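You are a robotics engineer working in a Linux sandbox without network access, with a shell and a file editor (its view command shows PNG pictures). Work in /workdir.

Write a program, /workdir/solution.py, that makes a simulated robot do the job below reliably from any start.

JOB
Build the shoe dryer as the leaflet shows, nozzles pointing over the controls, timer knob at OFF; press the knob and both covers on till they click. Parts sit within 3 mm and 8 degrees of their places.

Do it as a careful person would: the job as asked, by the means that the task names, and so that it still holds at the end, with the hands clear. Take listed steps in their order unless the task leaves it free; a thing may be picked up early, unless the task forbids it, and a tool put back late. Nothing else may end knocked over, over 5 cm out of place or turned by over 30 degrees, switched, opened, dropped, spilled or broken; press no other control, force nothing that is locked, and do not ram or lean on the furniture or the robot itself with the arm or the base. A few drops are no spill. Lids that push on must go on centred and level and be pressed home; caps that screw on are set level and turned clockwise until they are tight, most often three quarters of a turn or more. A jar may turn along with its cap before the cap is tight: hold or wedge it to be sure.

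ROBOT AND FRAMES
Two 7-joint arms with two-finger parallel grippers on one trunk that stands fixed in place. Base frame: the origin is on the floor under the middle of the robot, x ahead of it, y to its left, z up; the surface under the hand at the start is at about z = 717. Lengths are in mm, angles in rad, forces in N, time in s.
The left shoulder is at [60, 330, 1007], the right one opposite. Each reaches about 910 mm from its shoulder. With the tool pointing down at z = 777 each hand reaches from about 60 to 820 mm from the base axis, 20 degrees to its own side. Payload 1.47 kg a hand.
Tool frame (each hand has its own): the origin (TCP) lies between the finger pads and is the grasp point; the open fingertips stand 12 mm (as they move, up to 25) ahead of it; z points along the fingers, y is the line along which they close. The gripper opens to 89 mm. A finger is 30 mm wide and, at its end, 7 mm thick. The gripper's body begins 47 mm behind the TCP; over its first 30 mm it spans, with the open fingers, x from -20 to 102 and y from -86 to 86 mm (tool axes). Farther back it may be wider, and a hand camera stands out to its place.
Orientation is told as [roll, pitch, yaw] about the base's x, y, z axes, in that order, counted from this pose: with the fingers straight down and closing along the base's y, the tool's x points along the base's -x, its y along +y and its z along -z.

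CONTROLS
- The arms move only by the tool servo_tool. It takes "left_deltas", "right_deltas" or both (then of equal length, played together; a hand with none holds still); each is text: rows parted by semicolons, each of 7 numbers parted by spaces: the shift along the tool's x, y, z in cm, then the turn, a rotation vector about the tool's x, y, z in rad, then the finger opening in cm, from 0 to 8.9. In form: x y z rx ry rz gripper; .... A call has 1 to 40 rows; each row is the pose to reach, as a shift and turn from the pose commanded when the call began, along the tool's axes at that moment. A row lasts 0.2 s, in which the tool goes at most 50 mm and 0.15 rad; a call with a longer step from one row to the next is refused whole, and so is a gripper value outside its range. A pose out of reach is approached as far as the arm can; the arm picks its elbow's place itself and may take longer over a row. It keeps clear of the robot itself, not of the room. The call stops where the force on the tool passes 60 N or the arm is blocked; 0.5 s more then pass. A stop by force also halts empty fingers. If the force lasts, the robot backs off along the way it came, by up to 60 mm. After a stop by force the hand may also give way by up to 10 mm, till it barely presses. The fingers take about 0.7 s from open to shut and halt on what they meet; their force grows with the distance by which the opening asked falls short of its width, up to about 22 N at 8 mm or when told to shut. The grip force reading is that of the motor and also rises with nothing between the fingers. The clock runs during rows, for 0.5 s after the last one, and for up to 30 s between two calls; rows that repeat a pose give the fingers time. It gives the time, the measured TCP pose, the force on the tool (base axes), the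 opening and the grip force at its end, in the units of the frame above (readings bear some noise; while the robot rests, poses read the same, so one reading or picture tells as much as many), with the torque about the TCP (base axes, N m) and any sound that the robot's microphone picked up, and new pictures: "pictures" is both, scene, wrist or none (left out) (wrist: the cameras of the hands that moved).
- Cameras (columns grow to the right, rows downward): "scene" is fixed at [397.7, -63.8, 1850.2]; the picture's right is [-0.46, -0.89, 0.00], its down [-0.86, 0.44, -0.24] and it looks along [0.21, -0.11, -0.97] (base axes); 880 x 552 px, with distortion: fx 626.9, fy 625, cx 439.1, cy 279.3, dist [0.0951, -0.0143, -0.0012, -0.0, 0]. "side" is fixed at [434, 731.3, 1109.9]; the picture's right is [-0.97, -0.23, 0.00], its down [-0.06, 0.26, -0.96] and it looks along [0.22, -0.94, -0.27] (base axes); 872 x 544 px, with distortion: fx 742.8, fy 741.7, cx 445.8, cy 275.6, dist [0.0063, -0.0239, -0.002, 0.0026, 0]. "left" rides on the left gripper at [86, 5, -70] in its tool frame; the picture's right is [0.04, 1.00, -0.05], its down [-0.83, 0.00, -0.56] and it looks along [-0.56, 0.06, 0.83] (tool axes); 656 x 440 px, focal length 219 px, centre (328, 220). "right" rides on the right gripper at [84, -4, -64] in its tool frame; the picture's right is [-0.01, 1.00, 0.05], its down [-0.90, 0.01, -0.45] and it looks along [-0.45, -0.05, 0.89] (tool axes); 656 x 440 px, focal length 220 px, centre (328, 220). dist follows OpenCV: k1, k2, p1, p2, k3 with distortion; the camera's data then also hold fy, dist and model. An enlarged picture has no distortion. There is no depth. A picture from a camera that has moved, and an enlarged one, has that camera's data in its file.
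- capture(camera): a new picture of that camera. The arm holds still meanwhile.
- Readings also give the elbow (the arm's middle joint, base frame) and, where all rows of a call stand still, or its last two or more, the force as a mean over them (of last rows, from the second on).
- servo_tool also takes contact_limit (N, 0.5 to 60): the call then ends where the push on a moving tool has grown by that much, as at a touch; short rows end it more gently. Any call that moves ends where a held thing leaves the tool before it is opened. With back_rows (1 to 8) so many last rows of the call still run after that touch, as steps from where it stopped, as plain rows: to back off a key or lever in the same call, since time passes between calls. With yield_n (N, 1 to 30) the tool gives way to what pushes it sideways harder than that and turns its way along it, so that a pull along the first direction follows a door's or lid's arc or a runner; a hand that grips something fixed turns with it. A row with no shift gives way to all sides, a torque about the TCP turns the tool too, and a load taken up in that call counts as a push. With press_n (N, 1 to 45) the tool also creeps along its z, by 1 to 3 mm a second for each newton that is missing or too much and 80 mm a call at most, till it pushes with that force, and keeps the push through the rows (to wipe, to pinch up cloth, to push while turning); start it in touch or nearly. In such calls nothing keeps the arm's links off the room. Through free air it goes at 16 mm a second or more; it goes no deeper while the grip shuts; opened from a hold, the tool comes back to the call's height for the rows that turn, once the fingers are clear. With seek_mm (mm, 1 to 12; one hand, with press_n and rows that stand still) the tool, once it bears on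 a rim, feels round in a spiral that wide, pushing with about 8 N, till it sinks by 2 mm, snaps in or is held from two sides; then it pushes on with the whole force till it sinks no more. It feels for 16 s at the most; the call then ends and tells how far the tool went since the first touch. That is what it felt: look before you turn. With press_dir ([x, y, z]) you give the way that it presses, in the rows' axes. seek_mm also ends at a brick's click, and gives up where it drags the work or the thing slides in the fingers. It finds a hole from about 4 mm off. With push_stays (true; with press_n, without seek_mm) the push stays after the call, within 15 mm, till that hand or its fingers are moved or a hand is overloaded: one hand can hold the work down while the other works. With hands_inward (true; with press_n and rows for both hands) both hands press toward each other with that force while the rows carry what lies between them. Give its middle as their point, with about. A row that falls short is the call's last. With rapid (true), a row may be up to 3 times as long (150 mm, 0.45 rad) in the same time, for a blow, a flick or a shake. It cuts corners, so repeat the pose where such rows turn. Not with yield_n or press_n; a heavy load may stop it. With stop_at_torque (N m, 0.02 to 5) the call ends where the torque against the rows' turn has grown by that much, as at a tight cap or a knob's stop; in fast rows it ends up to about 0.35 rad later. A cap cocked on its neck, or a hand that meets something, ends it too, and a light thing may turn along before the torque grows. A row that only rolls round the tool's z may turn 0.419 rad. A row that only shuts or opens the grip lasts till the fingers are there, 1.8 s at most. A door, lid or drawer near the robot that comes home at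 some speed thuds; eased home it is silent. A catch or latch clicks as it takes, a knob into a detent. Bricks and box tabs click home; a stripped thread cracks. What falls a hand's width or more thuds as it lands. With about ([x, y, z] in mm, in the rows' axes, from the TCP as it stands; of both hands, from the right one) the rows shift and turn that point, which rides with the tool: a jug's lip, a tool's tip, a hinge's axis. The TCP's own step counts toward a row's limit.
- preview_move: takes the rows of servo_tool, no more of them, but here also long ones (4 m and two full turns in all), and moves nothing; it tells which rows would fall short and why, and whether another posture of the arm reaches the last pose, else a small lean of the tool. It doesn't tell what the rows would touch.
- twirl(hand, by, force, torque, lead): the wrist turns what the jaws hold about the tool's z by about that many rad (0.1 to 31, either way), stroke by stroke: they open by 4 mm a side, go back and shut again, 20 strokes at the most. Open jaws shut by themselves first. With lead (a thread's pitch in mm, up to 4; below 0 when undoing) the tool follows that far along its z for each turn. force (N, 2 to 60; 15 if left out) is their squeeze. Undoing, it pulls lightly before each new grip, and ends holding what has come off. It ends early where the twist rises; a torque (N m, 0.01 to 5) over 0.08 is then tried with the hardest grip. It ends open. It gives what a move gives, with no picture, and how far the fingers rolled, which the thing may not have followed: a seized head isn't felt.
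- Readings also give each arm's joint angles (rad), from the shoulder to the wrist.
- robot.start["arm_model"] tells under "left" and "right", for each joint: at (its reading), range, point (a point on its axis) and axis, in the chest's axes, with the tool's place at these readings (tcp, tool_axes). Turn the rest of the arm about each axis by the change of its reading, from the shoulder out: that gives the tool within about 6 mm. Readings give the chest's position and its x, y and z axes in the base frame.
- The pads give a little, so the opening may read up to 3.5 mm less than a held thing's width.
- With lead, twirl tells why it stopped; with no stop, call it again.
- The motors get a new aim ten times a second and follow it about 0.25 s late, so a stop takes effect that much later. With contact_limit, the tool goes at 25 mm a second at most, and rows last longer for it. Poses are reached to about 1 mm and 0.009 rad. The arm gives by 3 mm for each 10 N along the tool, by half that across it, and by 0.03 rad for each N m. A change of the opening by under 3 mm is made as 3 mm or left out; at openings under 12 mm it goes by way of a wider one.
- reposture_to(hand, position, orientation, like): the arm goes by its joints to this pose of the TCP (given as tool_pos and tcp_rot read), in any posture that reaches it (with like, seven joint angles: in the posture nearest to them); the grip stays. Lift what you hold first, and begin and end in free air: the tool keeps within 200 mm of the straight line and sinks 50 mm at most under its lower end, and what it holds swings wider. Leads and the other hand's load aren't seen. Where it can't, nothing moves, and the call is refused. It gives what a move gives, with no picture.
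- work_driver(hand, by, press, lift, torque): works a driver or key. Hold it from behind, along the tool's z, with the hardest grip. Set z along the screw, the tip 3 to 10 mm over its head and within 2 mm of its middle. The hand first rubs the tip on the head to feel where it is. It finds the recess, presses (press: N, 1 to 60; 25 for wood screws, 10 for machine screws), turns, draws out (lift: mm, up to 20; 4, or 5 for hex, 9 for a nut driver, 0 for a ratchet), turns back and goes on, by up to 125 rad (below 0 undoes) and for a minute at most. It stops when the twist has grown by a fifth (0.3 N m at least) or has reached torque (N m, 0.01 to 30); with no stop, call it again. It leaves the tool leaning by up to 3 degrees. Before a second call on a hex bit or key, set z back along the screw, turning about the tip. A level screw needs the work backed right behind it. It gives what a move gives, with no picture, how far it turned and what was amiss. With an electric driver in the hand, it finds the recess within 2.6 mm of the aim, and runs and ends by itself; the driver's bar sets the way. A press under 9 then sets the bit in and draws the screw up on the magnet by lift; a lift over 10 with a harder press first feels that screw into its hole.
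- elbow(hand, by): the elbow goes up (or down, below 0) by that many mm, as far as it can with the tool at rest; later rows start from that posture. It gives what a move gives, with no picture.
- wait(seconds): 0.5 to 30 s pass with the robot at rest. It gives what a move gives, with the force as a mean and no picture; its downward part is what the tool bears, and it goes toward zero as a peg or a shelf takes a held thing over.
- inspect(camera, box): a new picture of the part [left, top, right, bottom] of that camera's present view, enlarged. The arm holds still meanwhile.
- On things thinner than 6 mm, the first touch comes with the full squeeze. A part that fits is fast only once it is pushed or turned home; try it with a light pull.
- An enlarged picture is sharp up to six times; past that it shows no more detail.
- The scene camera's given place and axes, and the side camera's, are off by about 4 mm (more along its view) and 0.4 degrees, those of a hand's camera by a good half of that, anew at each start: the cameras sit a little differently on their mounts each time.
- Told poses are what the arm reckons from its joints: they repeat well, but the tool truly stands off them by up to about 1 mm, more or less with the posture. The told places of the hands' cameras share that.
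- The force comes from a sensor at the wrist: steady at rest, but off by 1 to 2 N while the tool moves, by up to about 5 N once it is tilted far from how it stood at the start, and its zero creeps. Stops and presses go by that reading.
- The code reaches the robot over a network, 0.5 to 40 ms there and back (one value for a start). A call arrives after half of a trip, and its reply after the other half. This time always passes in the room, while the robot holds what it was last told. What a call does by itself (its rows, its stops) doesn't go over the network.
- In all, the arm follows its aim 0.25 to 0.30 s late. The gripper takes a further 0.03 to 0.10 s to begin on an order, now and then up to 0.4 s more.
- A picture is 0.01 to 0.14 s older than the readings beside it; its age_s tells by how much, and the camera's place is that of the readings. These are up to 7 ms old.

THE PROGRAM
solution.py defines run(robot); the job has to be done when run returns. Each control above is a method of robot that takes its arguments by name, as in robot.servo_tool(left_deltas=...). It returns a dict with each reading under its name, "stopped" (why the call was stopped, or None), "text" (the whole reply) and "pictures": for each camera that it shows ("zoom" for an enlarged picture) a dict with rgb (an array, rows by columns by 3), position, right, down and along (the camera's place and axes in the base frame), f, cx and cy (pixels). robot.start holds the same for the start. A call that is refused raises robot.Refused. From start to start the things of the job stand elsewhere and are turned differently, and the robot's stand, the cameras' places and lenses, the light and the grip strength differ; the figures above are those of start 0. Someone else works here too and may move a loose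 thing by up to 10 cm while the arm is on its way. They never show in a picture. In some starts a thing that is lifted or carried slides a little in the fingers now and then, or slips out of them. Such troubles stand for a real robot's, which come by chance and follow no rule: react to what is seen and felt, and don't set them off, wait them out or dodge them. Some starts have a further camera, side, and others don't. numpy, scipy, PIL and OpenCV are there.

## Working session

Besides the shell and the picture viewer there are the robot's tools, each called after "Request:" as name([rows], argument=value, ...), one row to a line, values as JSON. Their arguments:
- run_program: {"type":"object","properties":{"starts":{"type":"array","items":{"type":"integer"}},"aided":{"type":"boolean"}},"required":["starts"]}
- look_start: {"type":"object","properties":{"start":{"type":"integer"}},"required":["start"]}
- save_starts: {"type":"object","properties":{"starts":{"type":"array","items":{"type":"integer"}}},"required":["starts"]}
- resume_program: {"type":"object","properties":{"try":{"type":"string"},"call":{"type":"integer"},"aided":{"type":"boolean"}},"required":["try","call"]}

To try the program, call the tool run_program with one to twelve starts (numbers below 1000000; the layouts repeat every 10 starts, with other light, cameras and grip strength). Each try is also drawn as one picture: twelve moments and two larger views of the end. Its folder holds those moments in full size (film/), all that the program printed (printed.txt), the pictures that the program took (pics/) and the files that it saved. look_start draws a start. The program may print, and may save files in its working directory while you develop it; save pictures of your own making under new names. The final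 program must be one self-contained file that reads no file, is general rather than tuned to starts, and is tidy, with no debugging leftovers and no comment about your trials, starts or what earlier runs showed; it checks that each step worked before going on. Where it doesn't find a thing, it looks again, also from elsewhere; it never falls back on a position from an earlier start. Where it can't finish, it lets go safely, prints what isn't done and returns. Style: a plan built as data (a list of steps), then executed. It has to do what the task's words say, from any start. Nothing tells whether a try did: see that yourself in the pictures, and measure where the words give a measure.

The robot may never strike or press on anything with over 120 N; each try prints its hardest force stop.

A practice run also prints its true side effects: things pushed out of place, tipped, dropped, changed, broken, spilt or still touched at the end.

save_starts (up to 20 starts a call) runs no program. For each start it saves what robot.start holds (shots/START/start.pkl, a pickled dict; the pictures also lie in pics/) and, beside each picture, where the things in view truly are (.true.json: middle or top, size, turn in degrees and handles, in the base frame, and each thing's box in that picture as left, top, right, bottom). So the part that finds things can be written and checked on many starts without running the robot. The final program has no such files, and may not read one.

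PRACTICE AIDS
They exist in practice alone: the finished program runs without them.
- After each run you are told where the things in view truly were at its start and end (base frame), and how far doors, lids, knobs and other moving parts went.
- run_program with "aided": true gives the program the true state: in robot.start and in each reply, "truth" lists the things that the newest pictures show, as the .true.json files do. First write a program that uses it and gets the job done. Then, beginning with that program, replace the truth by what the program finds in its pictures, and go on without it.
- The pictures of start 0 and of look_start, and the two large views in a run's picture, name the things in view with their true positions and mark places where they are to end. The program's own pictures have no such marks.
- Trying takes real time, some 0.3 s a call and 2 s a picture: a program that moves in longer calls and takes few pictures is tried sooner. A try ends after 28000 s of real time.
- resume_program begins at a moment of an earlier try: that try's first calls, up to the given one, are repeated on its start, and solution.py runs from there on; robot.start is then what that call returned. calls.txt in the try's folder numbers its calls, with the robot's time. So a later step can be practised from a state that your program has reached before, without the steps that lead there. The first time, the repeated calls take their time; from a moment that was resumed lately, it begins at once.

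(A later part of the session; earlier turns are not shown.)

```bash
cd /workdir && cat src/a_geom.py src/b_shape.py src/c_kit.py
```

```text
"""Builds the shoe dryer with two arms, from pictures and touch alone."""
import contextlib
import copy
import functools
import itertools
import re
from dataclasses import dataclass, field

import cv2
import numpy as np
from scipy import ndimage, sparse
from scipy.optimize import least_squares
from scipy.spatial import ConvexHull, cKDTree
from scipy.spatial.transform import Rotation

# ======================================================================================
# Poses and cameras. Lengths are in mm; a pose is a 4 x 4 matrix.
# ======================================================================================

X, Y, Z = np.eye(3)
HANDS = ("left", "right")
TOOL_DOWN = np.diag([-1.0, 1.0, -1.0])


class Trouble(Exception):
    """A step did not work out."""


def unit(v):
    v = np.asarray(v, float)
    return v / np.maximum(np.linalg.norm(v, axis=-1, keepdims=True), 1e-12)


def length(v):
    return np.linalg.norm(v, axis=-1)


def rot(vector):
    return Rotation.from_rotvec(vector).as_matrix()


def rotvec(matrix):
    return Rotation.from_matrix(matrix).as_rotvec()


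def pose(position=(0, 0, 0), rotation=None):
    T = np.eye(4)
    T[:3, 3] = position
    if rotation is not None:
        T[:3, :3] = rotation
    return T


def spin(angle):
    return pose(rotation=rot(Z * angle))


def inv(T):
    return np.linalg.inv(T)


def apply(T, points):
    return np.asarray(points) @ T[:3, :3].T + T[:3, 3]


def shifted(T, by):
    T = T.copy()
    T[..., :3, 3] += by
    return T


def turned(T, vector, about):
    """T turned by a rotation vector about a point, both in T's outer frame."""
    R = rot(vector)
    return pose(about - R @ about, R) @ T


def gap(A, B):
    """Distance and angle between two poses."""
    return length(A[:3, 3] - B[:3, 3]), length(rotvec(A[:3, :3].T @ B[:3, :3]))


def heading(v):
    return np.arctan2(v[1], v[0])


def wrap(angle, period=2 * np.pi):
    return (angle + period / 2) % period - period / 2


def swing(a, b):
    """The shortest rotation vector that takes direction a to direction b."""
    axis = np.cross(a, b)
    angle = np.arctan2(length(axis), np.dot(a, b))
    if length(axis) < 1e-9:
        axis = np.cross(a, X if abs(a[0]) < 0.9 else Y)
    return unit(axis) * angle


class View:
    """A picture without distortion, and the camera that took it."""

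    def __init__(self, picture, correction=None):
        rgb = np.ascontiguousarray(np.maximum(picture["rgb"], 1) * picture.get("covered", 1), dtype=np.uint8)
        self.f = float(picture["f"])
        self.centre = np.array([picture["cx"], picture["cy"]], float) - 0.5
        if picture.get("dist") is not None:
            ideal = np.array([[self.f, 0, self.centre[0]], [0, self.f, self.centre[1]], [0, 0, 1]])
            real = ideal.copy()
            real[1, 1] = picture.get("fy", self.f)
            rgb = cv2.undistort(rgb, real, np.array(picture["dist"], float), None, ideal)
        self.rgb = rgb
        self.size = np.array(rgb.shape[1::-1])
        u, _, vt = np.linalg.svd(np.column_stack([picture["right"], picture["down"], picture["along"]]))
        self.told = pose(picture["position"], u @ vt)
        self.correct(np.eye(4) if correction is None else correction)

    def correct(self, correction):
        self.pose = self.told @ correction
        self.eye = self.pose[:3, 3]

    def local(self, points):
        return (np.asarray(points) - self.eye) @ self.pose[:3, :3]

    def project(self, points):
        p = self.local(points)
        return p[..., :2] / np.maximum(p[..., 2:], 1.0) * self.f + self.centre

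    def rays(self, pixels):
        p = (np.asarray(pixels, float) - self.centre) / self.f
        return unit(np.concatenate([p, np.ones(p.shape[:-1] + (1,))], -1) @ self.pose[:3, :3].T)

    def on_level(self, pixels, z):
        """Where the rays of these pixels meet the level plane at height z."""
        d = self.rays(pixels)
        return self.eye + d * ((z - self.eye[2]) / np.minimum(d[..., 2:], -1e-6))

    def shows(self, pixels, margin=0):
        return np.all((pixels >= margin) & (pixels <= self.size - 1 - margin), axis=-1)


# ======================================================================================
# Shapes: triangle meshes with the lines that a camera sees of them
# ======================================================================================

def circle(diameter, z, x=0.0, y=0.0):
    a = (np.arange(32) + 0.5) * np.pi / 16
    r = 0.5015 * diameter
    return np.column_stack([x + r * np.cos(a), y + r * np.sin(a), np.full(32, z)])


def oblong(width, depth, z, corner=0.0, x=0.0, y=0.0, per_corner=1):
    """A rectangle, counter-clockwise, with so many points on each rounded corner."""
    points = []
    for k, (sx, sy) in enumerate([(1, 1), (-1, 1), (-1, -1), (1, -1)]):
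        for a in (k + np.linspace(0, 1, per_corner)) * np.pi / 2:
            points.append([x + sx * (width / 2 - corner) + corner * np.cos(a),
                           y + sy * (depth / 2 - corner) + corner * np.sin(a), z])
    return np.array(points)


def loft(rings, bored=False):
    """The skin over rings, from the outer foot upward. Bored: the last joins the first."""
    n, m = len(rings[0]), len(rings)
    faces = []
    for k in range(m if bored else m - 1):
        for i in range(n):
            low, high, j = k * n, (k + 1) % m * n, (i + 1) % n
            faces += [(low + i, low + j, high + j), (low + i, high + j, high + i)]
    if not bored:
        top = (m - 1) * n
        for i in range(1, n - 1):
            faces += [(0, i + 1, i), (top, top + i, top + i + 1)]
    return np.vstack(rings), np.array(faces)


def hull(points):
    points = np.asarray(points, float)
    skin = ConvexHull(points)
    faces = skin.simplices.copy()
    a, b, c = points[faces].transpose(1, 0, 2)
    inward = np.sum(np.cross(b - a, c - a) * skin.equations[:, :3], 1) < 0
    faces[inward] = faces[inward, ::-1]
    return points, faces


def topped(rings, points):
    """A loft whose last ring carries the hull of itself and these points."""
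    n = len(rings[-1])
    lower, lower_faces = loft(rings)
    upper, upper_faces = hull(np.vstack([rings[-1], points]))
    shared = len(lower) - n
    faces = [lower_faces[lower_faces.min(1) < shared], upper_faces[upper_faces.max(1) >= n] + shared]
    return np.vstack([lower[:shared], upper]), np.vstack(faces)


def box(low, high):
    return hull(list(itertools.product(*zip(low, high))))


def thin_out(points, spacing):
    """Indices of one point in each cell of a grid."""
    return np.sort(np.unique(np.floor(points / spacing + 0.5), axis=0, return_index=True)[1])


class Shape:
    """Solids, and marks on them: (ring, shade), with shade -1 for dark inside, 1 for light."""

    def __init__(self, solids, marks=(), spacing=1.6):
        starts = np.cumsum([0] + [len(v) for v, _ in solids] + [len(r) for r, _ in marks])
        self.vertices = np.vstack([v for v, _ in solids] + [r for r, _ in marks])
        faces = np.vstack([f + start for (_, f), start in zip(solids, starts)])
        self.triangles = self.vertices[faces]
        a, b, c = self.triangles.transpose(1, 0, 2)
        self.areas = length(np.cross(b - a, c - a)) / 2
        self.normals = unit(np.cross(b - a, c - a))
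        self.middle = (self.vertices.min(0) + self.vertices.max(0)) / 2
        self.radius = length(self.vertices - self.middle).max()
        self.corners = self.vertices[ConvexHull(self.vertices).vertices]
        self.spacing = spacing
        if spacing:
            volumes = np.linalg.det(self.triangles)
            self.weight_at = volumes @ self.triangles.sum(1) / 4 / volumes.sum()
            self._sample_lines(faces, marks, starts[len(solids):])
            self.skin, self.skin_normals = self.scatter(4.0)
            rim = np.vstack([self.corners, self.points])
            self.cloud = np.vstack([rim[thin_out(rim, 2.5)], self.skin])

    def _sample_lines(self, faces, marks, starts):
        owner = {(f[k], f[(k + 1) % 3]): n for n, f in enumerate(faces.tolist()) for k in range(3)}
        lines = []
        for (i, j), n in owner.items():
            if i < j and (j, i) in owner:
                left, right = self.normals[n], self.normals[owner[j, i]]
                if left @ right < 0.9999:
                    lines.append((i, j, left, right, 0))
        for (ring, shade), start in zip(marks, starts):
            normal = unit(np.cross(ring, np.roll(ring, -1, 0)).sum(0))
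            lines += [(start + i, start + (i + 1) % len(ring), normal, normal, shade) for i in range(len(ring))]
        first, last, left, right, shade = map(np.array, zip(*lines))
        span = self.vertices[last] - self.vertices[first]
        counts = np.floor(length(span) / self.spacing + 0.6).astype(int)
        line = np.repeat(np.arange(len(lines)), counts)
        along = np.concatenate([(np.arange(n) + 0.5) / max(n, 1) for n in counts])
        self.points = self.vertices[first[line]] + along[:, None] * span[line]
        self.tangents = unit(span[line])
        self.left, self.right, self.shade = left[line], right[line], shade[line]
        convex = np.sum(np.cross(self.left, self.right) * self.tangents, 1) > 0
        self.sharp = np.sum(self.left * self.right, 1) < np.where(convex & (length(span)[line] > 60), 0.72, 0.55)
        self.ends = first[line], last[line], along  #DEV

    def scatter(self, spacing):
        """Points all over the skin, in no order, and the normals there."""
        dice = np.random.default_rng(0)
        face = dice.choice(len(self.areas), int(8 * self.areas.sum() / spacing ** 2), p=self.areas / self.areas.sum())
        points = np.einsum("nk,nkd->nd", dice.dirichlet([1, 1, 1], len(face)), self.triangles[face])
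        keep = thin_out(points, spacing)
        return points[keep], self.normals[face[keep]]

    def hides(self, eye, points):
        """Which points lie behind this shape as seen from the eye; all in its own frame."""
        sight = points - eye
        distance = length(sight)
        middle = self.middle - eye
        reach = np.clip(sight @ middle / distance, 0, distance)
        near = length(sight * (reach / distance)[:, None] - middle) < self.radius
        hidden = np.zeros(len(points), bool)
        if near.any():
            a, b, c = (self.triangles - eye).transpose(1, 0, 2)
            volume = np.sum(a * np.cross(b, c), 1)
            front = volume < -1e-3
            a, b, c, volume = a[front], b[front], c[front], volume[front, None]
            u, v, w = (sight[near] @ (np.cross(p, q) / volume).T for p, q in ((b, c), (c, a), (a, b)))
            behind = u + v + w > 1 + 1.2 / distance[near, None]
            hidden[near] = (behind & (u >= 0) & (v >= 0) & (w >= 0)).any(1)
        return hidden

    def lines_seen(self, eye):
        """Indices of the line points in sight of the eye, and how much each is to be trusted."""
        sight = unit(eye - self.points)
        left, right = np.sum(sight * self.left, 1), np.sum(sight * self.right, 1)
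        outline = left * right < 0
        facing = np.minimum(left, right)
        trust = np.where(self.shade != 0, 1.0 * (facing > 0.25), outline + 0.4 * (self.sharp & (facing > 0.05)))
        index = np.flatnonzero(trust)
        index = index[~self.hides(eye, self.points[index])]
        return index, trust[index] * length(np.cross(sight[index], self.tangents[index]))


# ======================================================================================
# The kit. Sizes are those of a kit of scale 1; the scale is measured on the dryer's base.
# A part's origin is the middle of its foot; the base's is the middle of its top face,
# with x along the row of spigots and y from the controls toward the spigots.
# ======================================================================================

BASE_SIZE, BASE_HEIGHT = np.array([289.1, 144.4]), 45.7
BOARD_THICKNESS = 8.0
SPIGOTS = [(k * 71.35, 35.8) for k in (-1.5, -0.5, 0.5, 1.5)]
SPIGOT_HEIGHT, HOLDER_HEIGHT = 24.1, 14.8
WELL, POCKET, SHAFT = (0.0, -36.6), (86.65, -36.55), (-86.7, -36.55)
WELL_WIDTH, WELL_DEPTH, POCKET_DEPTH = 44.4, 30.2, 9.2
CUP_FLOOR, FILTER_PLUG, NOZZLE_PLUG = 2.9, 2.6, 15.7
TUBE_LENGTH = {"short tube": 76.7, "long tube": 134.6}
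BALL = unit([v for v in itertools.product((-1, 0, 1), repeat=3) if any(v)])


def rounded(width, depth, z, corner):
    return oblong(width, depth, z, corner, per_corner=3)


def spigot(width, depth, height, x=0.0, y=0.0):
    steps = [(0, 0), (0, height - 3.4), (2.8, height)]
    return loft([oblong(width - less, depth - less, z, 0, x, y) for less, z in steps])


def lathed(profile, at=(0, 0), bored=False):
    return loft([circle(diameter, z, *at) for diameter, z in profile], bored)


def base_form():
    body = loft([oblong(*BASE_SIZE, z, 11.7, per_corner=8) for z in (-42.4, -0.1)]
                + [circle(WELL_WIDTH, z, *WELL) for z in (0, -WELL_DEPTH)])
    shaft = lathed([(5.6, 0), (5.6, 8), (3.6, 10)], SHAFT)
    spindle = lathed([(5, -WELL_DEPTH), (5, -12), (3, -10)], WELL)
    marks = [(oblong(15.3, 9.5, SPIGOT_HEIGHT + 0.1, 0, *at), -1) for at in SPIGOTS]
    marks.append((oblong(35.7, 24.1, 0, 0, *POCKET), -1))
    return [body, shaft, spindle] + [spigot(23.3, 17.4, SPIGOT_HEIGHT, *at) for at in SPIGOTS], marks


def fan_form():
    wheel = lathed([(40.5, 0), (40.5, 1.9), (13.6, 1.9), (13.6, 26), (5.4, 26), (5.4, 0)], bored=True)
    blades = [loft([apply(spin(k * np.pi / 6), oblong(11.2, 1.1, z, 0, 13.6, 3.84)) for z in (1.9, 12.5)])
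              for k in range(12)]
    return [wheel] + blades, []


def cedar_form():
    steps = [(1.4, 0), (0, 1.9), (0, 20.5), (3.5, 22.2)]
    return [loft([oblong(34.5 - less, 23 - less, z) for less, z in steps])], []


def filter_form():
    body = lathed([(41, 0), (43.5, FILTER_PLUG), (48.2, FILTER_PLUG), (48.2, 13.2), (45.8, 14.4)])
    return [body], [(circle(40.5, 14.4), 1)]


def knob_form():
    body = lathed([(6, 9), (6, 0), (30.6, 0), (30.6, 10.9), (28.9, 16.4), (27.4, 17.3)])
    return [body], [(oblong(2.6, 11.6, 17.7, 0, 0, 7.7), 1)]


def intake_form():
    body = lathed([(49, 12.5), (49, 0), (54.9, 0), (54.9, 16.3), (53.3, 17.4)])
    rings = [(circle(11.54 + 10.58 * k + 2.64 * side, 17.5), -side) for k in range(4) for side in (-1, 1)]
    return [body], rings


def lid_form():
    steps = [(35.3, 23.8, 13), (35.3, 23.8, 0), (41.3, 29.8, 0), (41.3, 29.8, 16.4), (40.2, 28.7, 17)]
    return [loft([oblong(*step) for step in steps])], [(oblong(2.4, 19.35, 17.1, 0, 6.75 * k), -1) for k in range(-2, 3)]


def cup_form():
    wall = [circle(*step) for step in [(53.9, 0), (53.9, 12.5), (48.9, 12.5), (48.9, CUP_FLOOR)]]
    hole = [oblong(24 + more, 18.2 + more, z, 0.05, per_corner=8) for more, z in [(0, CUP_FLOOR), (2.4, 0)]]
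    return [loft(wall + hole, bored=True)], []


def tube_form(height):
    steps = [(28.9, 23, 0, 2.6), (28.9, 23, height, 2.6), (24, 18.2, height, 0.05), (24, 18.2, 0, 0.05)]
    bores = [(oblong(24, 18.2, height), -1), (oblong(24, 18.2, 0)[::-1], -1)]
    return [loft([rounded(*step) for step in steps], bored=True)], bores


def nozzle_form():
    neck = [(20.5, 14.6, 0, 0.05), (23.3, 17.5, 2.9, 0.05), (23.3, 17.5, NOZZLE_PLUG, 0.05),
            (25.9, 20.2, NOZZLE_PLUG, 1), (28.9, 23.2, 18, 3.4), (28.9, 23.2, 34.5, 3.4)]
    head = [(14.8, 6, 47), (17.2, -14.2, 63.9), (17.5, -33.7, 65.6), (14, -34.2, 71.1), (12.1, -46.4, 73.8)]
    points = np.vstack([[side * x, y, z] + 1.9 * BALL for x, y, z in head for side in (1, -1)])
    slits = [(oblong(3.15, 8.2, 75.3, 0, 5.78 * k, -44.1), -1) for k in (-1.5, -0.5, 0.5, 1.5)]
    return [topped([rounded(*step) for step in neck], points)], slits


def holder_form():
    steps = [(40.3, 34.2, 0), (40.3, 34.2, HOLDER_HEIGHT), (24.1, 18.2, HOLDER_HEIGHT), (24.1, 18.2, 0)]
    return [loft([oblong(*step) for step in steps], bored=True)], []


@dataclass
class Grip:
    """Two parallel faces to pinch: the closing axis, their distance, and their extent along the other two axes."""
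    axis: np.ndarray
    width: float
    across: tuple
    height: tuple


@dataclass(eq=False)
class Kind:
    name: str
    colour: str
    form: tuple
    turns: int                                  # like positions in a full turn about z
    usual: list                                 # own directions that commonly point down
    unusual: list = field(default_factory=list)
    grips: list = field(default_factory=list)
    is_round: bool = False                      # gripped alike from all sides

    def scaled(self, scale):
        solids, marks = self.form
        self.scale = scale
        self.shape = Shape([(v * scale, f) for v, f in solids], [(r * scale, s) for r, s in marks],
                           spacing=2.5 if self.name == "base" else 1.6)
        self.rests = [self._rest(down) for down in self.usual + self.unusual]
        return self

    def _rest(self, down):
        """The pose, on the plane z = 0 and centred on the origin, of lying with about this side down."""
        shape, down = self.shape, unit(down)
        if abs(down).max() < 1:
            facets = ConvexHull(shape.corners - shape.weight_at).equations
            feet = -facets[:, 3:] * facets[:, :3]
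            stable = facets[(feet @ facets[:, :3].T + facets[:, 3]).max(1) < 0.01, :3]
            down = stable[np.argmax(stable @ down)]
        return self.grounded(rot(swing(down, -Z)))

    def lies_as_usual(self, T):
        return any(rest[2, :3] @ T[2, :3] > 0.8 for rest in self.rests[:len(self.usual)])

    def grounded(self, rotation):
        T = pose(rotation=rotation)
        return shifted(T, -np.r_[apply(T, self.shape.middle)[:2], apply(T, self.shape.corners)[:, 2].min()])


def tube_kind(name):
    top = TUBE_LENGTH[name]
    spans = [(top - 24, top), (top - 44, top - 20), (20, 44), (0, 24)]
    grips = [grip for span in spans for grip in (Grip(X, 28.9, (-9, 9), span), Grip(Y, 23, (-12, 12), span))]
    grips += [Grip(Z, top, (-13.5, 13.5), (-10.5, 10.5))] if name == "short tube" else []
    return Kind(name, "grey", tube_form(top), 2, [-Z], [X, Y], grips)


def make_kinds(scale):
    kinds = [
        Kind("base", "white", base_form(), 1, [-Z]),
        Kind("drip cup", "blue", cup_form(), 2, [-Z], [Z, X, Y], [Grip(X, 53.9, (0, 0), (0, 12.5))], True),
        Kind("air filter", "green", filter_form(), 24, [-Z], [Z, Y], [Grip(X, 48.2, (0, 0), (2.6, 13.2))], True),
        Kind("nozzle", "red", nozzle_form(), 1, [-Z, (0, -0.87, -0.5), (1, 0, -0.1), (-1, 0, -0.1)],
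             [(0, 0.64, 0.77)],
             [Grip(X, 38.6, (-33.7, -14.2), (64.7, 64.7)), Grip(X, 28.9, (-8, 8), (18, 34.5)),
              Grip(Y, 23.2, (-11, 11), (18, 34.5))]),
        Kind("fan wheel", "red", fan_form(), 12, [-Z], [(0, 0.7, 0.7), (0, 1, 0.1)],
             [Grip(X, 13.6, (0, 0), (13.5, 26)), Grip(X, 40.5, (0, 0), (0, 6))], True),
        Kind("intake cover", "grey", intake_form(), 24, [-Z], [Z, Y], [Grip(X, 54.9, (0, 0), (0, 16.3))], True),
        Kind("cedar cover", "grey", lid_form(), 2, [-Z], [Z, X, Y],
             [Grip(X, 41.3, (-14, 14), (0, 16.4)), Grip(Y, 29.8, (-20, 20), (0, 16.4))]),
        tube_kind("long tube"),
        tube_kind("short tube"),
        Kind("cedar block", "red", cedar_form(), 2, [-Z], [X, Y],
             [Grip(X, 34.5, (-11, 11), (2, 20.5)), Grip(Y, 23, (-17, 17), (2, 20.5))]),
        Kind("timer knob", "black", knob_form(), 1, [-Z], [Z, Y], [Grip(X, 30.6, (0, 0), (0, 14.5))], True),
        Kind("holder", "wood", holder_form(), 2, [-Z]),
        Kind("peg", "wood", ([spigot(22, 16.2, 13.5)], []), 2, [-Z]),
    ]
    return {kind.name: kind.scaled(scale) for kind in kinds}


@dataclass(eq=False)
class Thing:
    kind: Kind
    pose: np.ndarray = None     # None while its place is not known
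    fitted: bool = False
    failed_grasps: list = field(default_factory=list)
    checks: int = 0             # how often it was checked in its seat since it was put there
    clicked: bool = False

    @property
    def middle(self):
        return apply(self.pose, self.kind.shape.middle)

    @property
    def body(self):
        return self.kind.shape, self.pose

    @property
    def corners(self):
        return apply(self.pose, self.kind.shape.corners)
```

```bash
cd /workdir && cat src/j_plan.py
```

```text
# ======================================================================================
# Choosing grasps, and places at which to take a part anew
# ======================================================================================

STAND_OFF = 45.0        # the straight way to a grasp
MOST_LEAN = 1.1
MOVE_COST = 2.5


@dataclass(eq=False)
class Spot:
    """A pose of a part that is reached, and left, straight up and down."""
    pose: np.ndarray
    depth: float = 0.0      # how far the part is in or over something else there
    cost: float = 0.0
    host: Thing = None      # what takes the part there
    step: Step = None       # the leaflet's step that puts it there
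    short: float = 0.0      # how far above its seat the part is let go
    fall: np.ndarray = None     # the way that the part is to tip over once it is let go

    @property
    def rise(self):
        return max(self.depth + 12, 25)

    @property
    def end(self):
        return shifted(self.pose, -Z * self.short)


@dataclass
class Move:
    thing: Thing
    arm: Arm
    grasp: np.ndarray       # the tool's pose in the part's frame
    width: float
    source: Spot
    target: Spot
    openings: tuple         # for taking and for letting go
    cost: float             # of all moves still to come
    goals: list


def grasps_on(kind, grip):
    """For every pitch, the few best places of the pads on these faces: (tool pose, cost)."""
    width, centre = kind.scale * grip.width, grip.axis * Z * kind.shape.middle
    side, up = (axis for axis in (X, Y, Z) if not axis @ grip.axis)
    face = kind.scale * np.array([u * side + v * up for u in np.unique(np.linspace(*grip.across, 13))
                                  for v in np.unique(np.linspace(*grip.height, 13))])
    aside, bite = np.array(list(itertools.product(range(-14, 15, 2), (5, 6, 7, 8, 9, 10, 12, 14, 17, 21, 26)))).T
    cloud, reach = kind.shape.cloud, fingertips(width)
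    wider = np.abs((cloud - centre) @ grip.axis) > width / 2 + 0.5
    for pitch in np.radians(np.arange(0, 360, 10)):
        ahead = np.sin(pitch) * side - np.cos(pitch) * up
        across = np.cross(grip.axis, ahead)
        tips = centre + np.outer(face.mean(0) @ across + aside, across) + np.outer((face @ ahead).min() + bite, ahead)

        def under_pads(points, inset):
            beside, behind = (tips @ across)[:, None] - points @ across, (tips @ ahead)[:, None] - points @ ahead
            return (np.abs(beside) < PAD_HALF_WIDTH - 2 * inset) & (behind > inset) & (behind < PAD_LENGTH - 4 * inset)

        extent = np.array([length(np.ptp(face[held], axis=0)) if held.any() else 0 for held in under_pads(face, 1.5)])
        able = (extent > 4) & ~under_pads(cloud[wider], -1).any(1) & (tips @ ahead - (cloud @ ahead).min() < reach + 38)
        costs = 0.5 * (7 / np.maximum(extent, 1)) ** 2 + (3 / bite) ** 2 + (aside / 25) ** 2
        corners = tips[:, None] + np.outer([-PAD_HALF_WIDTH, PAD_HALF_WIDTH], across)
        heights = [apply(rest, corners)[..., 2].min(1) for rest in kind.rests if -rest[2, :3] @ ahead > np.cos(MOST_LEAN)]
        choices = [able & (bite <= 10), able & np.all(np.array(heights) > 1.9, 0)]
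        choices += [able & (height > least) for height in heights for least in (1.9, 4.6, 7, POCKET_DEPTH + 2, 18)]
        for k in {np.where(choice, costs, np.inf).argmin() for choice in choices if choice.any()}:
            yield pose(tips[k] - reach * ahead, np.column_stack([across, grip.axis, ahead])), costs[k]


@functools.cache
def grasps_of(kind, skewed):
    """All grasps of a kind: (the tool's pose in its frame, width, cost, skew)."""
    found = []
    for grip in kind.grips:
        width = kind.scale * grip.width
        for T, cost in grasps_on(kind, grip):
            if kind.is_round:
                found += [(spin(angle) @ T, width, cost, 0) for angle in np.arange(24) * np.pi / 12]
            else:
                for skew in (0, -0.2, 0.2, -0.4, 0.4) if skewed else (0,):
                    aslant = T @ turned(np.eye(4), X * skew, [0, -np.sign(skew) * width / 2, fingertips(width)])
                    found += [(aslant @ spin(flip), width, cost + 8 * abs(skew), skew) for flip in (0, np.pi)]
    return found


class Planner:
    """Finds the cheapest chain of moves that takes a thing to one of the goals, by way of stations."""

    def __init__(self, bench, thing, goals, stations=(), skewed=False, without=()):
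        self.bench, self.thing = bench, thing
        self.rooms = [Room(bench, arm, (thing, *without)) for arm in bench.arms]
        self.spots, self.goals = [Spot(thing.pose, 18), *stations, *goals], len(goals)
        held = [(inv(thing.pose) @ arm.pose, arm.opening, 0, 0) for arm in bench.arms if arm.load is thing]
        self.grasps, self.widths, self.grasp_costs, self.skews = map(np.array, zip(*held, *grasps_of(thing.kind, skewed)))
        every = np.ones(len(self.grasps), bool)
        wanted = [every if stations else np.isfinite(self.rough_costs(arm, self.spots[0], every)) for arm in bench.arms]
        self.costs = np.array([[self.rough_costs(arm, spot, which) for spot in self.spots]
                               for arm, which in zip(bench.arms, wanted)])
        self.openings = np.zeros(self.costs.shape)
        turns = thing.pose[:3, :3] @ self.grasps[:, :3, :3]
        for hand, arm in enumerate(bench.arms):
            for T, cost, within in [(arm.pose, -0.5, 0.12)] + [(T, 2.0, 0.5) for T in thing.failed_grasps]:
                if length(T[:3, 3] - thing.middle) < 150:
                    self.costs[hand, 0] += cost * (length(rotvec(turns @ T[:3, :3].T)) < within)
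            if held:
                self.costs[hand, 0] = np.inf
            if arm.load is thing:
                self.costs[hand, 0, 0], self.openings[hand, 0, 0] = 0, arm.opening

    def rough_costs(self, arm, spot, wanted):
        """What each grasp costs at this spot, as far as reach and the floor tell."""
        lean = np.arccos(np.clip(-self.grasps[:, :3, 2] @ spot.pose[2, :3], -1, 1))
        flanges = apply(spot.pose, self.grasps[:, :3, 3] - arm.tool_length * self.grasps[:, :3, 2])
        numbers = np.flatnonzero(wanted & (lean < MOST_LEAN) & ((self.skews == 0) | (spot.step is None))
                                 & (length(flanges - arm.shoulder) < arm.upper_arm + arm.forearm + arm.wrist_offset))
        poses, costs = spot.pose @ self.grasps[numbers], np.full(len(lean), np.inf)
        tips = poses[:, :3, 3] + fingertips(self.widths[numbers])[:, None] * poses[:, :3, 2]
        able = np.all([self.bench.above_floor(tips + side * PAD_HALF_WIDTH * poses[:, :3, 0]) > 1.2 for side in (1, -1)], 0)
        poses, numbers = poses[able], numbers[able]
        strain = np.maximum(arm.strain(poses), arm.strain(shifted(poses, Z * spot.rise), 0.5))
        costs[numbers] = strain + 0.8 * lean[numbers] ** 2 + 0.4
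        return costs

    def check(self, hand, place, numbers):
        """Puts in the true costs of these grasps, by the room that the hand has, and the best openings."""
        room, spot = self.rooms[hand], self.spots[place]
        poses, widths = spot.pose @ self.grasps[numbers], self.widths[numbers]

        def risk(offsets, openings):
            way = np.vstack([shifted(poses, offset) for offset in offsets])
            centres, radii = room.arm.balls(way, np.tile(openings, len(offsets)))
            things, floor = (free.reshape(len(offsets), len(poses), -1).min(0)
                             for free in (room.clearance(centres, radii), self.bench.above_floor(centres) - radii))
            tip = radii < 6
            shares = np.array([1.0 / np.maximum(floor[:, tip].min(1), 0.01), 1.0 / np.maximum(things[:, tip].min(1), 0.01),
                               3.0 / np.maximum(np.minimum(things, floor)[:, ~tip].min(1), 0.01)])
            return np.where(shares.max(0) > 1, np.inf, [0.6, 4, 3] @ shares ** 2)

        closed = risk([Z * spot.rise * share for share in (0, 0.5, 1)], widths)
        extras = [(16, 0), (10, 0.2), (6, 0.9)] if place < len(self.spots) - self.goals else [(9, 0), (5, 0.3)]
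        sizes = np.minimum([widths + extra + 25 * np.abs(self.skews[numbers]) for extra, _ in extras], WIDE_OPEN)
        opened = np.array([cost + risk([-back * poses[:, :3, 2] for back in (0, 20, STAND_OFF)], size)
                           for size, (_, cost) in zip(sizes, extras)])
        self.costs[hand, place, numbers] += np.maximum(closed, opened.min(0)) - 0.4
        self.openings[hand, place, numbers] = sizes[opened.argmin(0), np.arange(len(poses))]

    def is_covered(self):
        """Whether something lies on the thing or hangs over it."""
        shape, T = self.thing.body
        upper = apply(T, shape.skin[shape.skin_normals @ T[2, :3] > 0.5])
        way = np.vstack([upper + Z * up for up in np.arange(4, self.spots[0].rise, 4)])
        return np.sum(self.rooms[0].trees[0][0].query(way, distance_upper_bound=2)[0] < 2) > 8

    def first_move(self, most=4):
        if self.is_covered():
            return None
        spot_costs, first_goal = np.array([spot.cost for spot in self.spots]), len(self.spots) - self.goals
        for attempt in range(120):
            costs = self.costs + (self.openings == 0) * 0.01 * attempt
            reached, layers = np.r_[0, np.full(len(self.spots) - 1, np.inf)], []
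            for _ in range(most if first_goal > 1 else 1):
                taken = costs[:, :first_goal] + reached[:first_goal, None] + self.grasp_costs + MOVE_COST
                put = costs + taken.min(1)[:, None] + spot_costs[:, None]
                reached = put.min((0, 2))
                layers.append((taken, put, reached))
            totals = np.array([layer[2][first_goal:] for layer in layers])
            if np.isinf(totals.min()):
                return None
            count, goal = np.unravel_index(totals.argmin(), totals.shape)
            source, unchecked = first_goal + goal, False
            for taken, put, _ in layers[count::-1]:
                target = source
                hand, number = np.unravel_index(put[:, target].argmin(), put[:, target].shape)
                source = taken[hand, :, number].argmin()
                for place in (source, target):
                    if self.openings[hand, place, number] == 0:
                        worth = self.costs[hand, source] + self.costs[hand, target] + self.grasp_costs
                        open_ones = np.flatnonzero(np.isfinite(worth) & (self.openings[hand, place] == 0))
                        self.check(hand, place, np.union1d(open_ones[np.argsort(worth[open_ones])[:10 + attempt]], [number]))
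                        unchecked = True
            if not unchecked:
                return Move(self.thing, self.bench.arms[hand], self.grasps[number], self.widths[number],
                            self.spots[0], self.spots[target], tuple(self.openings[hand, [0, target], number]),
                            totals.min(), self.spots[first_goal:])
        return None


def goals_for(step, steps, base, kind):
    """The spots at which a part is right for this step. A fan may be let go once it is on its spindle."""
    below = [other.thing for other in steps if other.picture < step.picture and other.place[:2] == step.place[:2]]
    host = below[-1] if kind.name == "nozzle" else base
    alike = [spin(angle) for angle in np.arange(kind.turns) * 2 * np.pi / kind.turns]
    if kind.name in TUBE_LENGTH:
        alike += [turned(T, X * np.pi, kind.shape.middle) for T in alike]
    shorts = (6, 9, 12, 15) if kind.name == "fan wheel" else (0,)
    return [Spot(shifted(step.seat(base) @ T, Z * short), step.depth * kind.scale - short, 0.15 * short, host, step, short)
            for T in alike for short in shorts]


def spots_on_board(bench, kind, rests, but=()):
    """These rests, turned all ways, at roomy places for the left arm, for the right one and for both."""
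    board = bench.board
    grid = apply(board.pose, list(itertools.product(*(np.arange(45 - half, half - 44, 15) for half in board.half), [0])))
    others = [apply(T, shape.cloud) for shape, T in bench.bodies(but)]
    room = cKDTree(np.vstack(others + [bench.clutter])[:, :2]).query(grid[:, :2])[0]
    reaches = np.array([length((grid - arm.shoulder)[:, :2]) for arm in bench.arms])
    worth = np.minimum(room, 75) + 0.3 * np.minimum(-board.beyond(grid).max(1), 80)
    places = {np.argmax(worth - 0.4 * np.maximum(reach - 600, 0) - 0.02 * length(grid - board.pose[:3, 3]))
              for reach in (*reaches, reaches.max(0))}
    spans = [length(apply(rest, kind.shape.corners)[:, :2]).max() for rest in rests]
    return [Spot(pose(grid[k]) @ spin(yaw) @ rest, cost=(25 / (room[k] - span + 10)) ** 2)
            for k in places for rest, span in zip(rests, spans) if room[k] > span + 4
            for yaw in heading(board.pose[:, 0]) + np.arange(8) * np.pi / 4]


def stations_for(bench, thing, at_need=False, away_from=None):
    """Spots at which the thing stays put: on the board, and for a nozzle also in the free holders.

    At need it may also be let go a little above the board.
    """
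    kind, upright = thing.kind, thing.pose[2, 2] > 0.8
    if kind.name == "nozzle":
        rests = kind.rests[1:len(kind.usual)]
    elif upright:
        rests = kind.rests[:1]
    elif kind.is_round:
        rests = kind.rests[:1] + [kind.rests[2] @ spin(angle) for angle in np.arange(8) * np.pi / 4]
    else:
        rests = kind.rests
    stations = spots_on_board(bench, kind, rests, () if away_from else (thing,))
    stations += [Spot(shifted(spot.pose, Z * 12), cost=spot.cost + 3, short=12) for spot in stations if at_need]
    if kind.name == "nozzle":
        parts = cKDTree(np.vstack([apply(other.pose, other.kind.shape.cloud)
                                   for other in bench.known((thing,)) if other.kind.name != "holder"]))
        spots = [Spot(holder.pose @ spin(yaw), HOLDER_HEIGHT, 0.3, holder)
                 for holder in bench.known() if holder.kind.name == "holder" for yaw in (0, np.pi)]
        stations += [spot for spot in spots if parts.query(apply(spot.pose, kind.shape.cloud))[0].min() > 4]
    return [spot for spot in stations if not away_from or length(spot.pose[:3, 3] - away_from.middle) > 130]


def tipping_spots(bench, thing):
    """Spots from which a thing that lies on an awkward side tips over onto a handy one, once let go."""
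    kind, spots = thing.kind, []
    handy = kind.rests[1 if kind.name == "nozzle" else 0][:3, :3]
    if handy[2] @ thing.pose[2, :3] > 0.7:
        return spots
    for axis in (X, Y, -X, -Y):
        heights = [apply(kind.grounded(rot(axis * np.radians(k)) @ handy), kind.shape.weight_at)[2] for k in range(90)]
        balance = np.radians(np.cumprod(np.diff(heights) > 0).sum())
        for share in (0.4, 0.54, 0.61, 0.68):
            tilted = rot(axis * share * balance) @ handy
            spots += [Spot(spot.pose, cost=spot.cost + 6 * share, fall=np.cross(Z, spot.pose[:3, :3] @ tilted.T @ axis))
                      for spot in spots_on_board(bench, kind, [kind.grounded(tilted)], (thing,))]
    return spots


def best_move(bench, things, goals, without=()):
    """The first move of the cheapest chain for any of the things; stations and skewed grasps only at need."""
    moves = []
    for fair, with_stations, skewed in [(0, False, False), (7, True, False), (np.inf, True, True)]:
        if goals and all(move.cost > fair for move in moves):
            planners = (Planner(bench, thing, goals, stations_for(bench, thing, skewed) if with_stations else (),
                                skewed, without) for thing in things if not (skewed and thing.kind.is_round))
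            moves += filter(None, (planner.first_move() for planner in planners))
    return min(moves, key=lambda move: move.cost, default=None)


def clearing_move(bench, thing, goals, depth=2):
    """A move that takes away what keeps the hands from the thing."""
    neighbours = sorted((other for other in bench.known((thing,)) if other in bench.loose()),
                        key=lambda other: length((other.middle - thing.middle)[:2]))[:5]
    if not depth or not best_move(bench, [thing], goals, neighbours):
        return None
    for other in neighbours[::-1]:
        fewer = [blocker for blocker in neighbours if blocker is not other]
        if fewer and best_move(bench, [thing], goals, fewer):
            neighbours = fewer
    for blocker in neighbours:
        places = stations_for(bench, blocker, True, thing)
        if move := best_move(bench, [blocker], places) or clearing_move(bench, blocker, places, depth - 1):
            return move
    return None


@dataclass
class Touch:
    """The shut fingertips set on top of a thing, and the way that they are to slide it."""
    thing: Thing
    arm: Arm
    pose: np.ndarray
    way: np.ndarray


def touch_on(bench, thing, way=np.zeros(3)):
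    """The easiest way to lay an edge of the fingertips level on the thing's top: on its middle, if that is in reach."""
    cloud = apply(thing.pose, thing.kind.shape.skin)
    crown = cloud[cloud[:, 2] > cloud[:, 2].max() - 2]
    top = crown.mean(0) if thing.kind.name == "nozzle" else np.r_[thing.middle[:2], crown[:, 2].mean()]
    ahead = unit(way) * ((crown - top) @ unit(way)).max()
    tips, found = oblong(2 * PAD_HALF_WIDTH, 14, fingertips(0)), []
    for axis, lean, yaw in itertools.product((X, Y), 0.15 * np.arange(-6, 7), np.arange(24) * np.pi / 12):
        R = rot(Z * yaw) @ TOOL_DOWN @ rot(axis * lean)
        corners = tips @ R.T
        edge = corners[corners[:, 2] < corners[:, 2].min() + 0.1].mean(0)
        found += [(pose(top + share * ahead - edge, R), abs(lean) + share) for share in (0, 0.7)]
    poses, awkward = map(np.array, zip(*found))
    costs = np.array([sum(arm.strain(shifted(poses, offset), 1.0) for offset in (0 * Z, Z * 10, way))
                      + 3 * awkward + length(arm.shoulder - top) / 40
                      + 0.3 * length(rotvec(poses[:, :3, :3] @ arm.pose[:3, :3].T)) for arm in bench.arms])
    rooms = [Room(bench, arm, (thing,)) for arm in bench.arms]
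    offsets = [Z * 25, *(Z * 8 + share * way for share in (0, 0.3, 0.7, 1))]
    for hand, k in zip(*np.unravel_index(np.argsort(costs, None)[:np.isfinite(costs).sum()], costs.shape)):
        if rooms[hand].freedom(np.array([shifted(poses[k], offset) for offset in offsets]), 0).min() > 6:
            return Touch(thing, bench.arms[hand], poses[k], way)
    return None


def slide_for(bench, thing):
    """A touch that slides a thing which cannot be grasped to where it is nearer or has more room, never off the board."""
    shape, T = thing.body
    cloud = apply(T, shape.cloud)
    others = cKDTree(np.vstack([apply(P, other.cloud) for other, P in bench.bodies((thing,))] + [bench.clutter]))

    def room(way):
        return np.minimum(others.query(cloud + way, distance_upper_bound=40)[0], 40)

    def worth(way):
        reach = min(length((thing.middle + way - arm.shoulder)[:2]) for arm in bench.arms)
        return room(way).mean() - max(reach - 680, 0) - 0.05 * length(way)

    def is_free(way):
        return (np.all(bench.board.beyond(thing.middle + way) <= np.maximum(bench.board.beyond(thing.middle) + 5, -15))
                and bench.sunk(shape, shifted(T, way)) < bench.sunk(shape, T) + 3
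                and all(room(share * way).min() > min(room(0).min(), 4) - 1.5 for share in np.linspace(0.1, 1, 10)))

    ways = [rot(Z * angle)[:, 0] * distance for angle in np.arange(24) * np.pi / 12 for distance in (25, 45, 70)]
    ways = sorted((way for way in ways if worth(way) > worth(0 * Z) + 3), key=worth, reverse=True)
    return next(filter(None, (touch_on(bench, thing, way) for way in itertools.islice(filter(is_free, ways), 6))), None)


def actions_for(bench, things, goals, at_need):
    """What can be done to get one of the things to one of the goals, the most direct first; None where nothing can."""
    yield best_move(bench, things, goals)
    for thing in things if at_need else ():
        yield best_move(bench, [thing], tipping_spots(bench, thing))
    for thing in things if at_need else ():
        yield clearing_move(bench, thing, goals) or clearing_move(bench, thing, tipping_spots(bench, thing))
    for thing in things if at_need else ():
        yield slide_for(bench, thing)
```

```bash
cd /workdir && cat src/l_work.py
```

```text
# ======================================================================================
# The work
# ======================================================================================

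MOST_TURNS, MOST_FAILURES = 90, 10


class Worker:
    """Takes parts, puts them in place, and checks each of these acts."""

    def __init__(self, eyes, steps):
        self.eyes, self.bench, self.steps = eyes, eyes.bench, steps
        self.stumped = False    # whether the last turn found nothing to do, and took a closer look instead

    def advance(self, due):
        """Does one thing toward one of these steps."""
        options = []
        for step in due:
            things = [thing for thing in self.bench.loose() if thing.kind.name == step.part]
            goals = goals_for(step, self.steps, self.bench.base, things[0].kind)
            things = [thing for thing in things if thing.pose is not None]
            for thing, goal in itertools.product(things, goals):
                distance, angle = gap(thing.pose, goal.end)
                if distance < 0.5 * step.depth + 2 and angle < 0.2 and thing.checks < 2 + step.clicks:
                    return self.finish(self.eyes.go_near(thing), thing, goal)
            options.append(actions_for(self.bench, things, goals, self.stumped))
        action = next(filter(None, itertools.chain(map(next, options), *options)), None)
        self.stumped = action is None
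        if self.stumped:
            self.eyes.look_again([thing for thing in self.bench.loose() if any(step.part == thing.kind.name for step in due)])
            raise Trouble(f"no {due[0].part} could be found and taken")
        return self.slide(action) if isinstance(action, Touch) else self.put(self.take(action))

    def take(self, move):
        """Picks the thing up. Gives the move as it stands after the looks from close by."""
        bench, thing = self.bench, move.thing
        for tolerance in (1.5, 3, 5, 5):
            tell_move(move)  #DEV
            travel(bench, move.arm, thing.pose @ move.grasp @ pose(-Z * STAND_OFF), move.openings[0])
            self.eyes.look_closely(move.arm, thing)
            if np.dot(gap(thing.pose @ move.grasp, move.source.pose @ move.grasp), (1, 20)) > tolerance:
                move = self.replan(move)
            distance, angle = gap(move.arm.pose, thing.pose @ move.grasp @ pose(-Z * STAND_OFF))
            if distance < 12 and angle < 0.2:
                break
        else:
            raise Trouble(f"the {thing.kind.name} does not look the same twice")
        tell_move(move)  #DEV
        arm, goal = move.arm, thing.pose @ move.grasp
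        arm.glide(goal @ pose(-Z * (STAND_OFF - 10)), 15, move.openings[0])
        if arm.glide(goal @ inv(arm.pose) @ arm.aim, 4, contact_limit=5):
            if gap(arm.pose, goal)[0] > 3:
                thing.failed_grasps.append(goal)
                raise Trouble(f"the fingers met something on their way to the {thing.kind.name}")
            arm.glide(shifted(arm.aim, Z))
        arm.set_opening(move.width - 10)
        if arm.opening < arm.asked_opening + 3:
            thing.failed_grasps.append(goal)
            raise Trouble(f"the fingers missed the {thing.kind.name}")
        thing.pose = arm.pose @ inv(move.grasp)
        arm.hold(thing)
        if arm.glide(shifted(arm.aim, Z * move.source.rise), 5, contact_limit=20):
            thing.failed_grasps.append(goal)
            self.let_go(arm, move.openings[0])
            raise Trouble(f"the {thing.kind.name} is caught")
        self.eyes.look_in_hand(arm)
        distance, angle = gap(inv(arm.load_pose), move.grasp)
        return self.replan(move) if distance > 3 or angle > 0.08 else move

    def replan(self, move):
        new = best_move(self.bench, [move.thing], move.goals)
        if new is None:
            raise Trouble(f"the {move.thing.kind.name} cannot be put in place as it lies")
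        return new

    def put(self, move):
        arm, thing, spot = move.arm, move.thing, move.target
        travel(self.bench, arm, shifted(spot.pose, Z * spot.rise) @ inv(arm.load_pose))
        arm.clicked = False
        for attempt in range(3):
            seat, photos = self.eyes.seat_as_seen(arm, spot)
            self.eyes.look_in_hand(arm, photos[:1])
            if self.lower(arm, seat, spot, feel=attempt > 0):
                break
            arm.glide(shifted(arm.pose, Z * (seat[2, 3] + spot.rise - thing.pose[2, 3])), 5, contact_limit=25)
        else:
            thing.failed_grasps.append(arm.pose)
            raise Trouble(f"the {thing.kind.name} does not go into its seat")
        self.let_go(arm, move.openings[1], spot.fall)
        thing.failed_grasps, thing.checks, thing.clicked = [], 0, arm.clicked
        if spot.step:
            self.finish(arm, thing, spot)

    def lower(self, arm, seat, spot, feel):
        """Lowers the load onto or into its seat. Tells whether it is far enough in to be let go."""
        def height():
            return arm.load.pose[2, 3] - seat[2, 3]

        arm.settle_at(shifted(seat, Z * (spot.depth + 4)) @ inv(arm.load_pose))
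        beyond = 0 if spot.short else 1.5
        if spot.host is None:
            arm.glide(shifted(arm.aim, -Z * (height() + beyond)), 1.5, contact_limit=3)
            return height() < 5
        for _ in range(5):
            before = height()
            arm.glide(shifted(arm.aim, -Z * (before + beyond)), 2, contact_limit=6)
            log('  lowered', before, height())  #DEV
            stuck = before - height() < 0.7
            if stuck and feel and height() > spot.depth - 4:
                feel = False
                arm.push_down(10, seek_mm=4)
                log('  sought', height())  #DEV
            elif stuck or height() < 2.5:
                break
        return height() < (2.5 if spot.short else np.clip(0.45 * spot.depth, 2, 7))

    def let_go(self, arm, opening, fall=None):
        self.eyes.handled += [arm.load.corners] if arm.load else []
        arm.load = None
        if length(arm.force) > 5:
            arm.follow([arm.pose])
        arm.set_opening(max(opening, arm.opening + 4) if fall is None else arm.opening + 6)
        if fall is not None:
            arm.glide(shifted(arm.aim, 20 * fall), 3)
        arm.glide(arm.aim @ pose(-Z * STAND_OFF), 10)

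    def finish(self, arm, thing, spot):
        """Checks a part in its seat, and presses it home where it has to click or stands proud."""
        name, step = thing.kind.name, spot.step
        thing.checks += 1
        aside, above, angle = self.eyes.misfit(arm, thing, spot)
        if aside > 4 or angle > 0.15:
            thing.checks += 2
            raise Trouble(f"the {name} sits askew")
        if above > 1.8 or aside > 1.8 or (step.clicks and not thing.clicked):
            arm = self.press(thing, step.clicks)
            aside, above, angle = self.eyes.misfit(arm, thing, spot)
        if aside > 2.5 or above > 2.2 or angle > 0.11:
            raise Trouble(f"the {name} is not home")
        if step.clicks and not thing.clicked and (thing.checks < 2 or above > 1):
            raise Trouble(f"the {name} has not clicked")
        log('FITTED', name, thing.clicked)  #DEV
        thing.pose, thing.fitted, thing.checks, step.thing = spot.end, True, 0, thing

    def set_tips_on(self, touch):
        travel(self.bench, touch.arm, shifted(touch.pose, Z * 10) @ pose(-Z * 15), 0)
        touch.arm.clicked = False
        touch.arm.glide(shifted(touch.pose, Z * 10), 5, contact_limit=3)
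        touch.arm.glide(shifted(touch.pose, -Z * 12), 2.5, contact_limit=3)

    def press(self, thing, till_it_clicks):
        """Presses on the thing with shut fingers. Gives the arm that did it."""
        touch = touch_on(self.bench, thing)
        if touch is None:
            raise Trouble(f"the fingers cannot get on top of the {thing.kind.name}")
        arm = touch.arm
        self.set_tips_on(touch)
        for force in (16, 26, 33, 39, 45) if till_it_clicks else (10 * thing.checks,):
            if arm.push_down(force, slant=0.2 if thing.checks % 2 else 0.1) or arm.clicked:
                break
        arm.glide(shifted(touch.pose, Z * 5), 12)
        arm.glide(shifted(touch.pose, Z * 25) @ pose(-Z * 20), 12)
        thing.clicked |= arm.clicked
        return arm

    def slide(self, touch):
        arm, thing = touch.arm, touch.thing
        log('SLIDE', thing.kind.name, touch.way, show(touch.pose))  #DEV
        self.set_tips_on(touch)
        arm.push_down(3, stroke(arm.aim, shifted(arm.aim, touch.way), 4))
        arm.glide(shifted(arm.aim, Z * 40), 10)
        self.eyes.handled += [thing.corners, thing.corners + touch.way]
        thing.pose, thing.failed_grasps = shifted(thing.pose, touch.way), []

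    def free_hands(self):
        """Sets down what a hand holds, and draws the hands back from the work."""
        for arm in self.bench.arms:
            if arm.load:
                with contextlib.suppress(Trouble):
                    if move := best_move(self.bench, [arm.load], stations_for(self.bench, arm.load, True)):
                        self.put(move)
            with contextlib.suppress(Trouble):
                if arm.load:
                    arm.glide(shifted(arm.aim, -Z * self.bench.above_floor(arm.load.corners).min()), 4, contact_limit=4)
            if gap(arm.pose, arm.home)[0] > 15 and (arm.load or Room(self.bench, arm).freedom(arm.pose[None], arm.opening)[0] < 6):
                self.let_go(arm, arm.opening + 10)


def execute(worker, steps):
    """Works through the steps in the leaflet's order; a step that has come undone is done again."""
    failures = 0
    for turn in range(MOST_TURNS):
        checkpoint(worker, turn)  #DEV
        due = [step for step in steps if not step.done]
        if not due or failures == MOST_FAILURES:
            return
        for act in (lambda: worker.advance([step for step in due if step.picture == due[0].picture]), worker.eyes.review):
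            try:
                act()
            except (Trouble, worker.eyes.robot.Refused) as trouble:
                print(f"Trying anew: {trouble}.")
                log('TROUBLE', trouble)  #DEV
                failures += 1
                worker.free_hands()
        if sum(not step.done for step in steps) < len(due):
            failures = 0


def run(robot):
    robot = Counting(robot)  #DEV
    if resumed(robot): return  #DEV
    steps = leaflet_steps()
    try:
        arms = [Arm(robot, side) for side in HANDS]
        for arm in arms:
            arm.go_home_first()
        eyes = Eyes(robot, arms)
        eyes.survey()
        execute(Worker(eyes, steps), steps)
    except Trouble as trouble:
        print(f"Giving up: {trouble}.")
    left = [step.part for step in steps if not step.done]
    print(f"Not fitted: {', '.join(left)}." if left else "The shoe dryer is built.")
```

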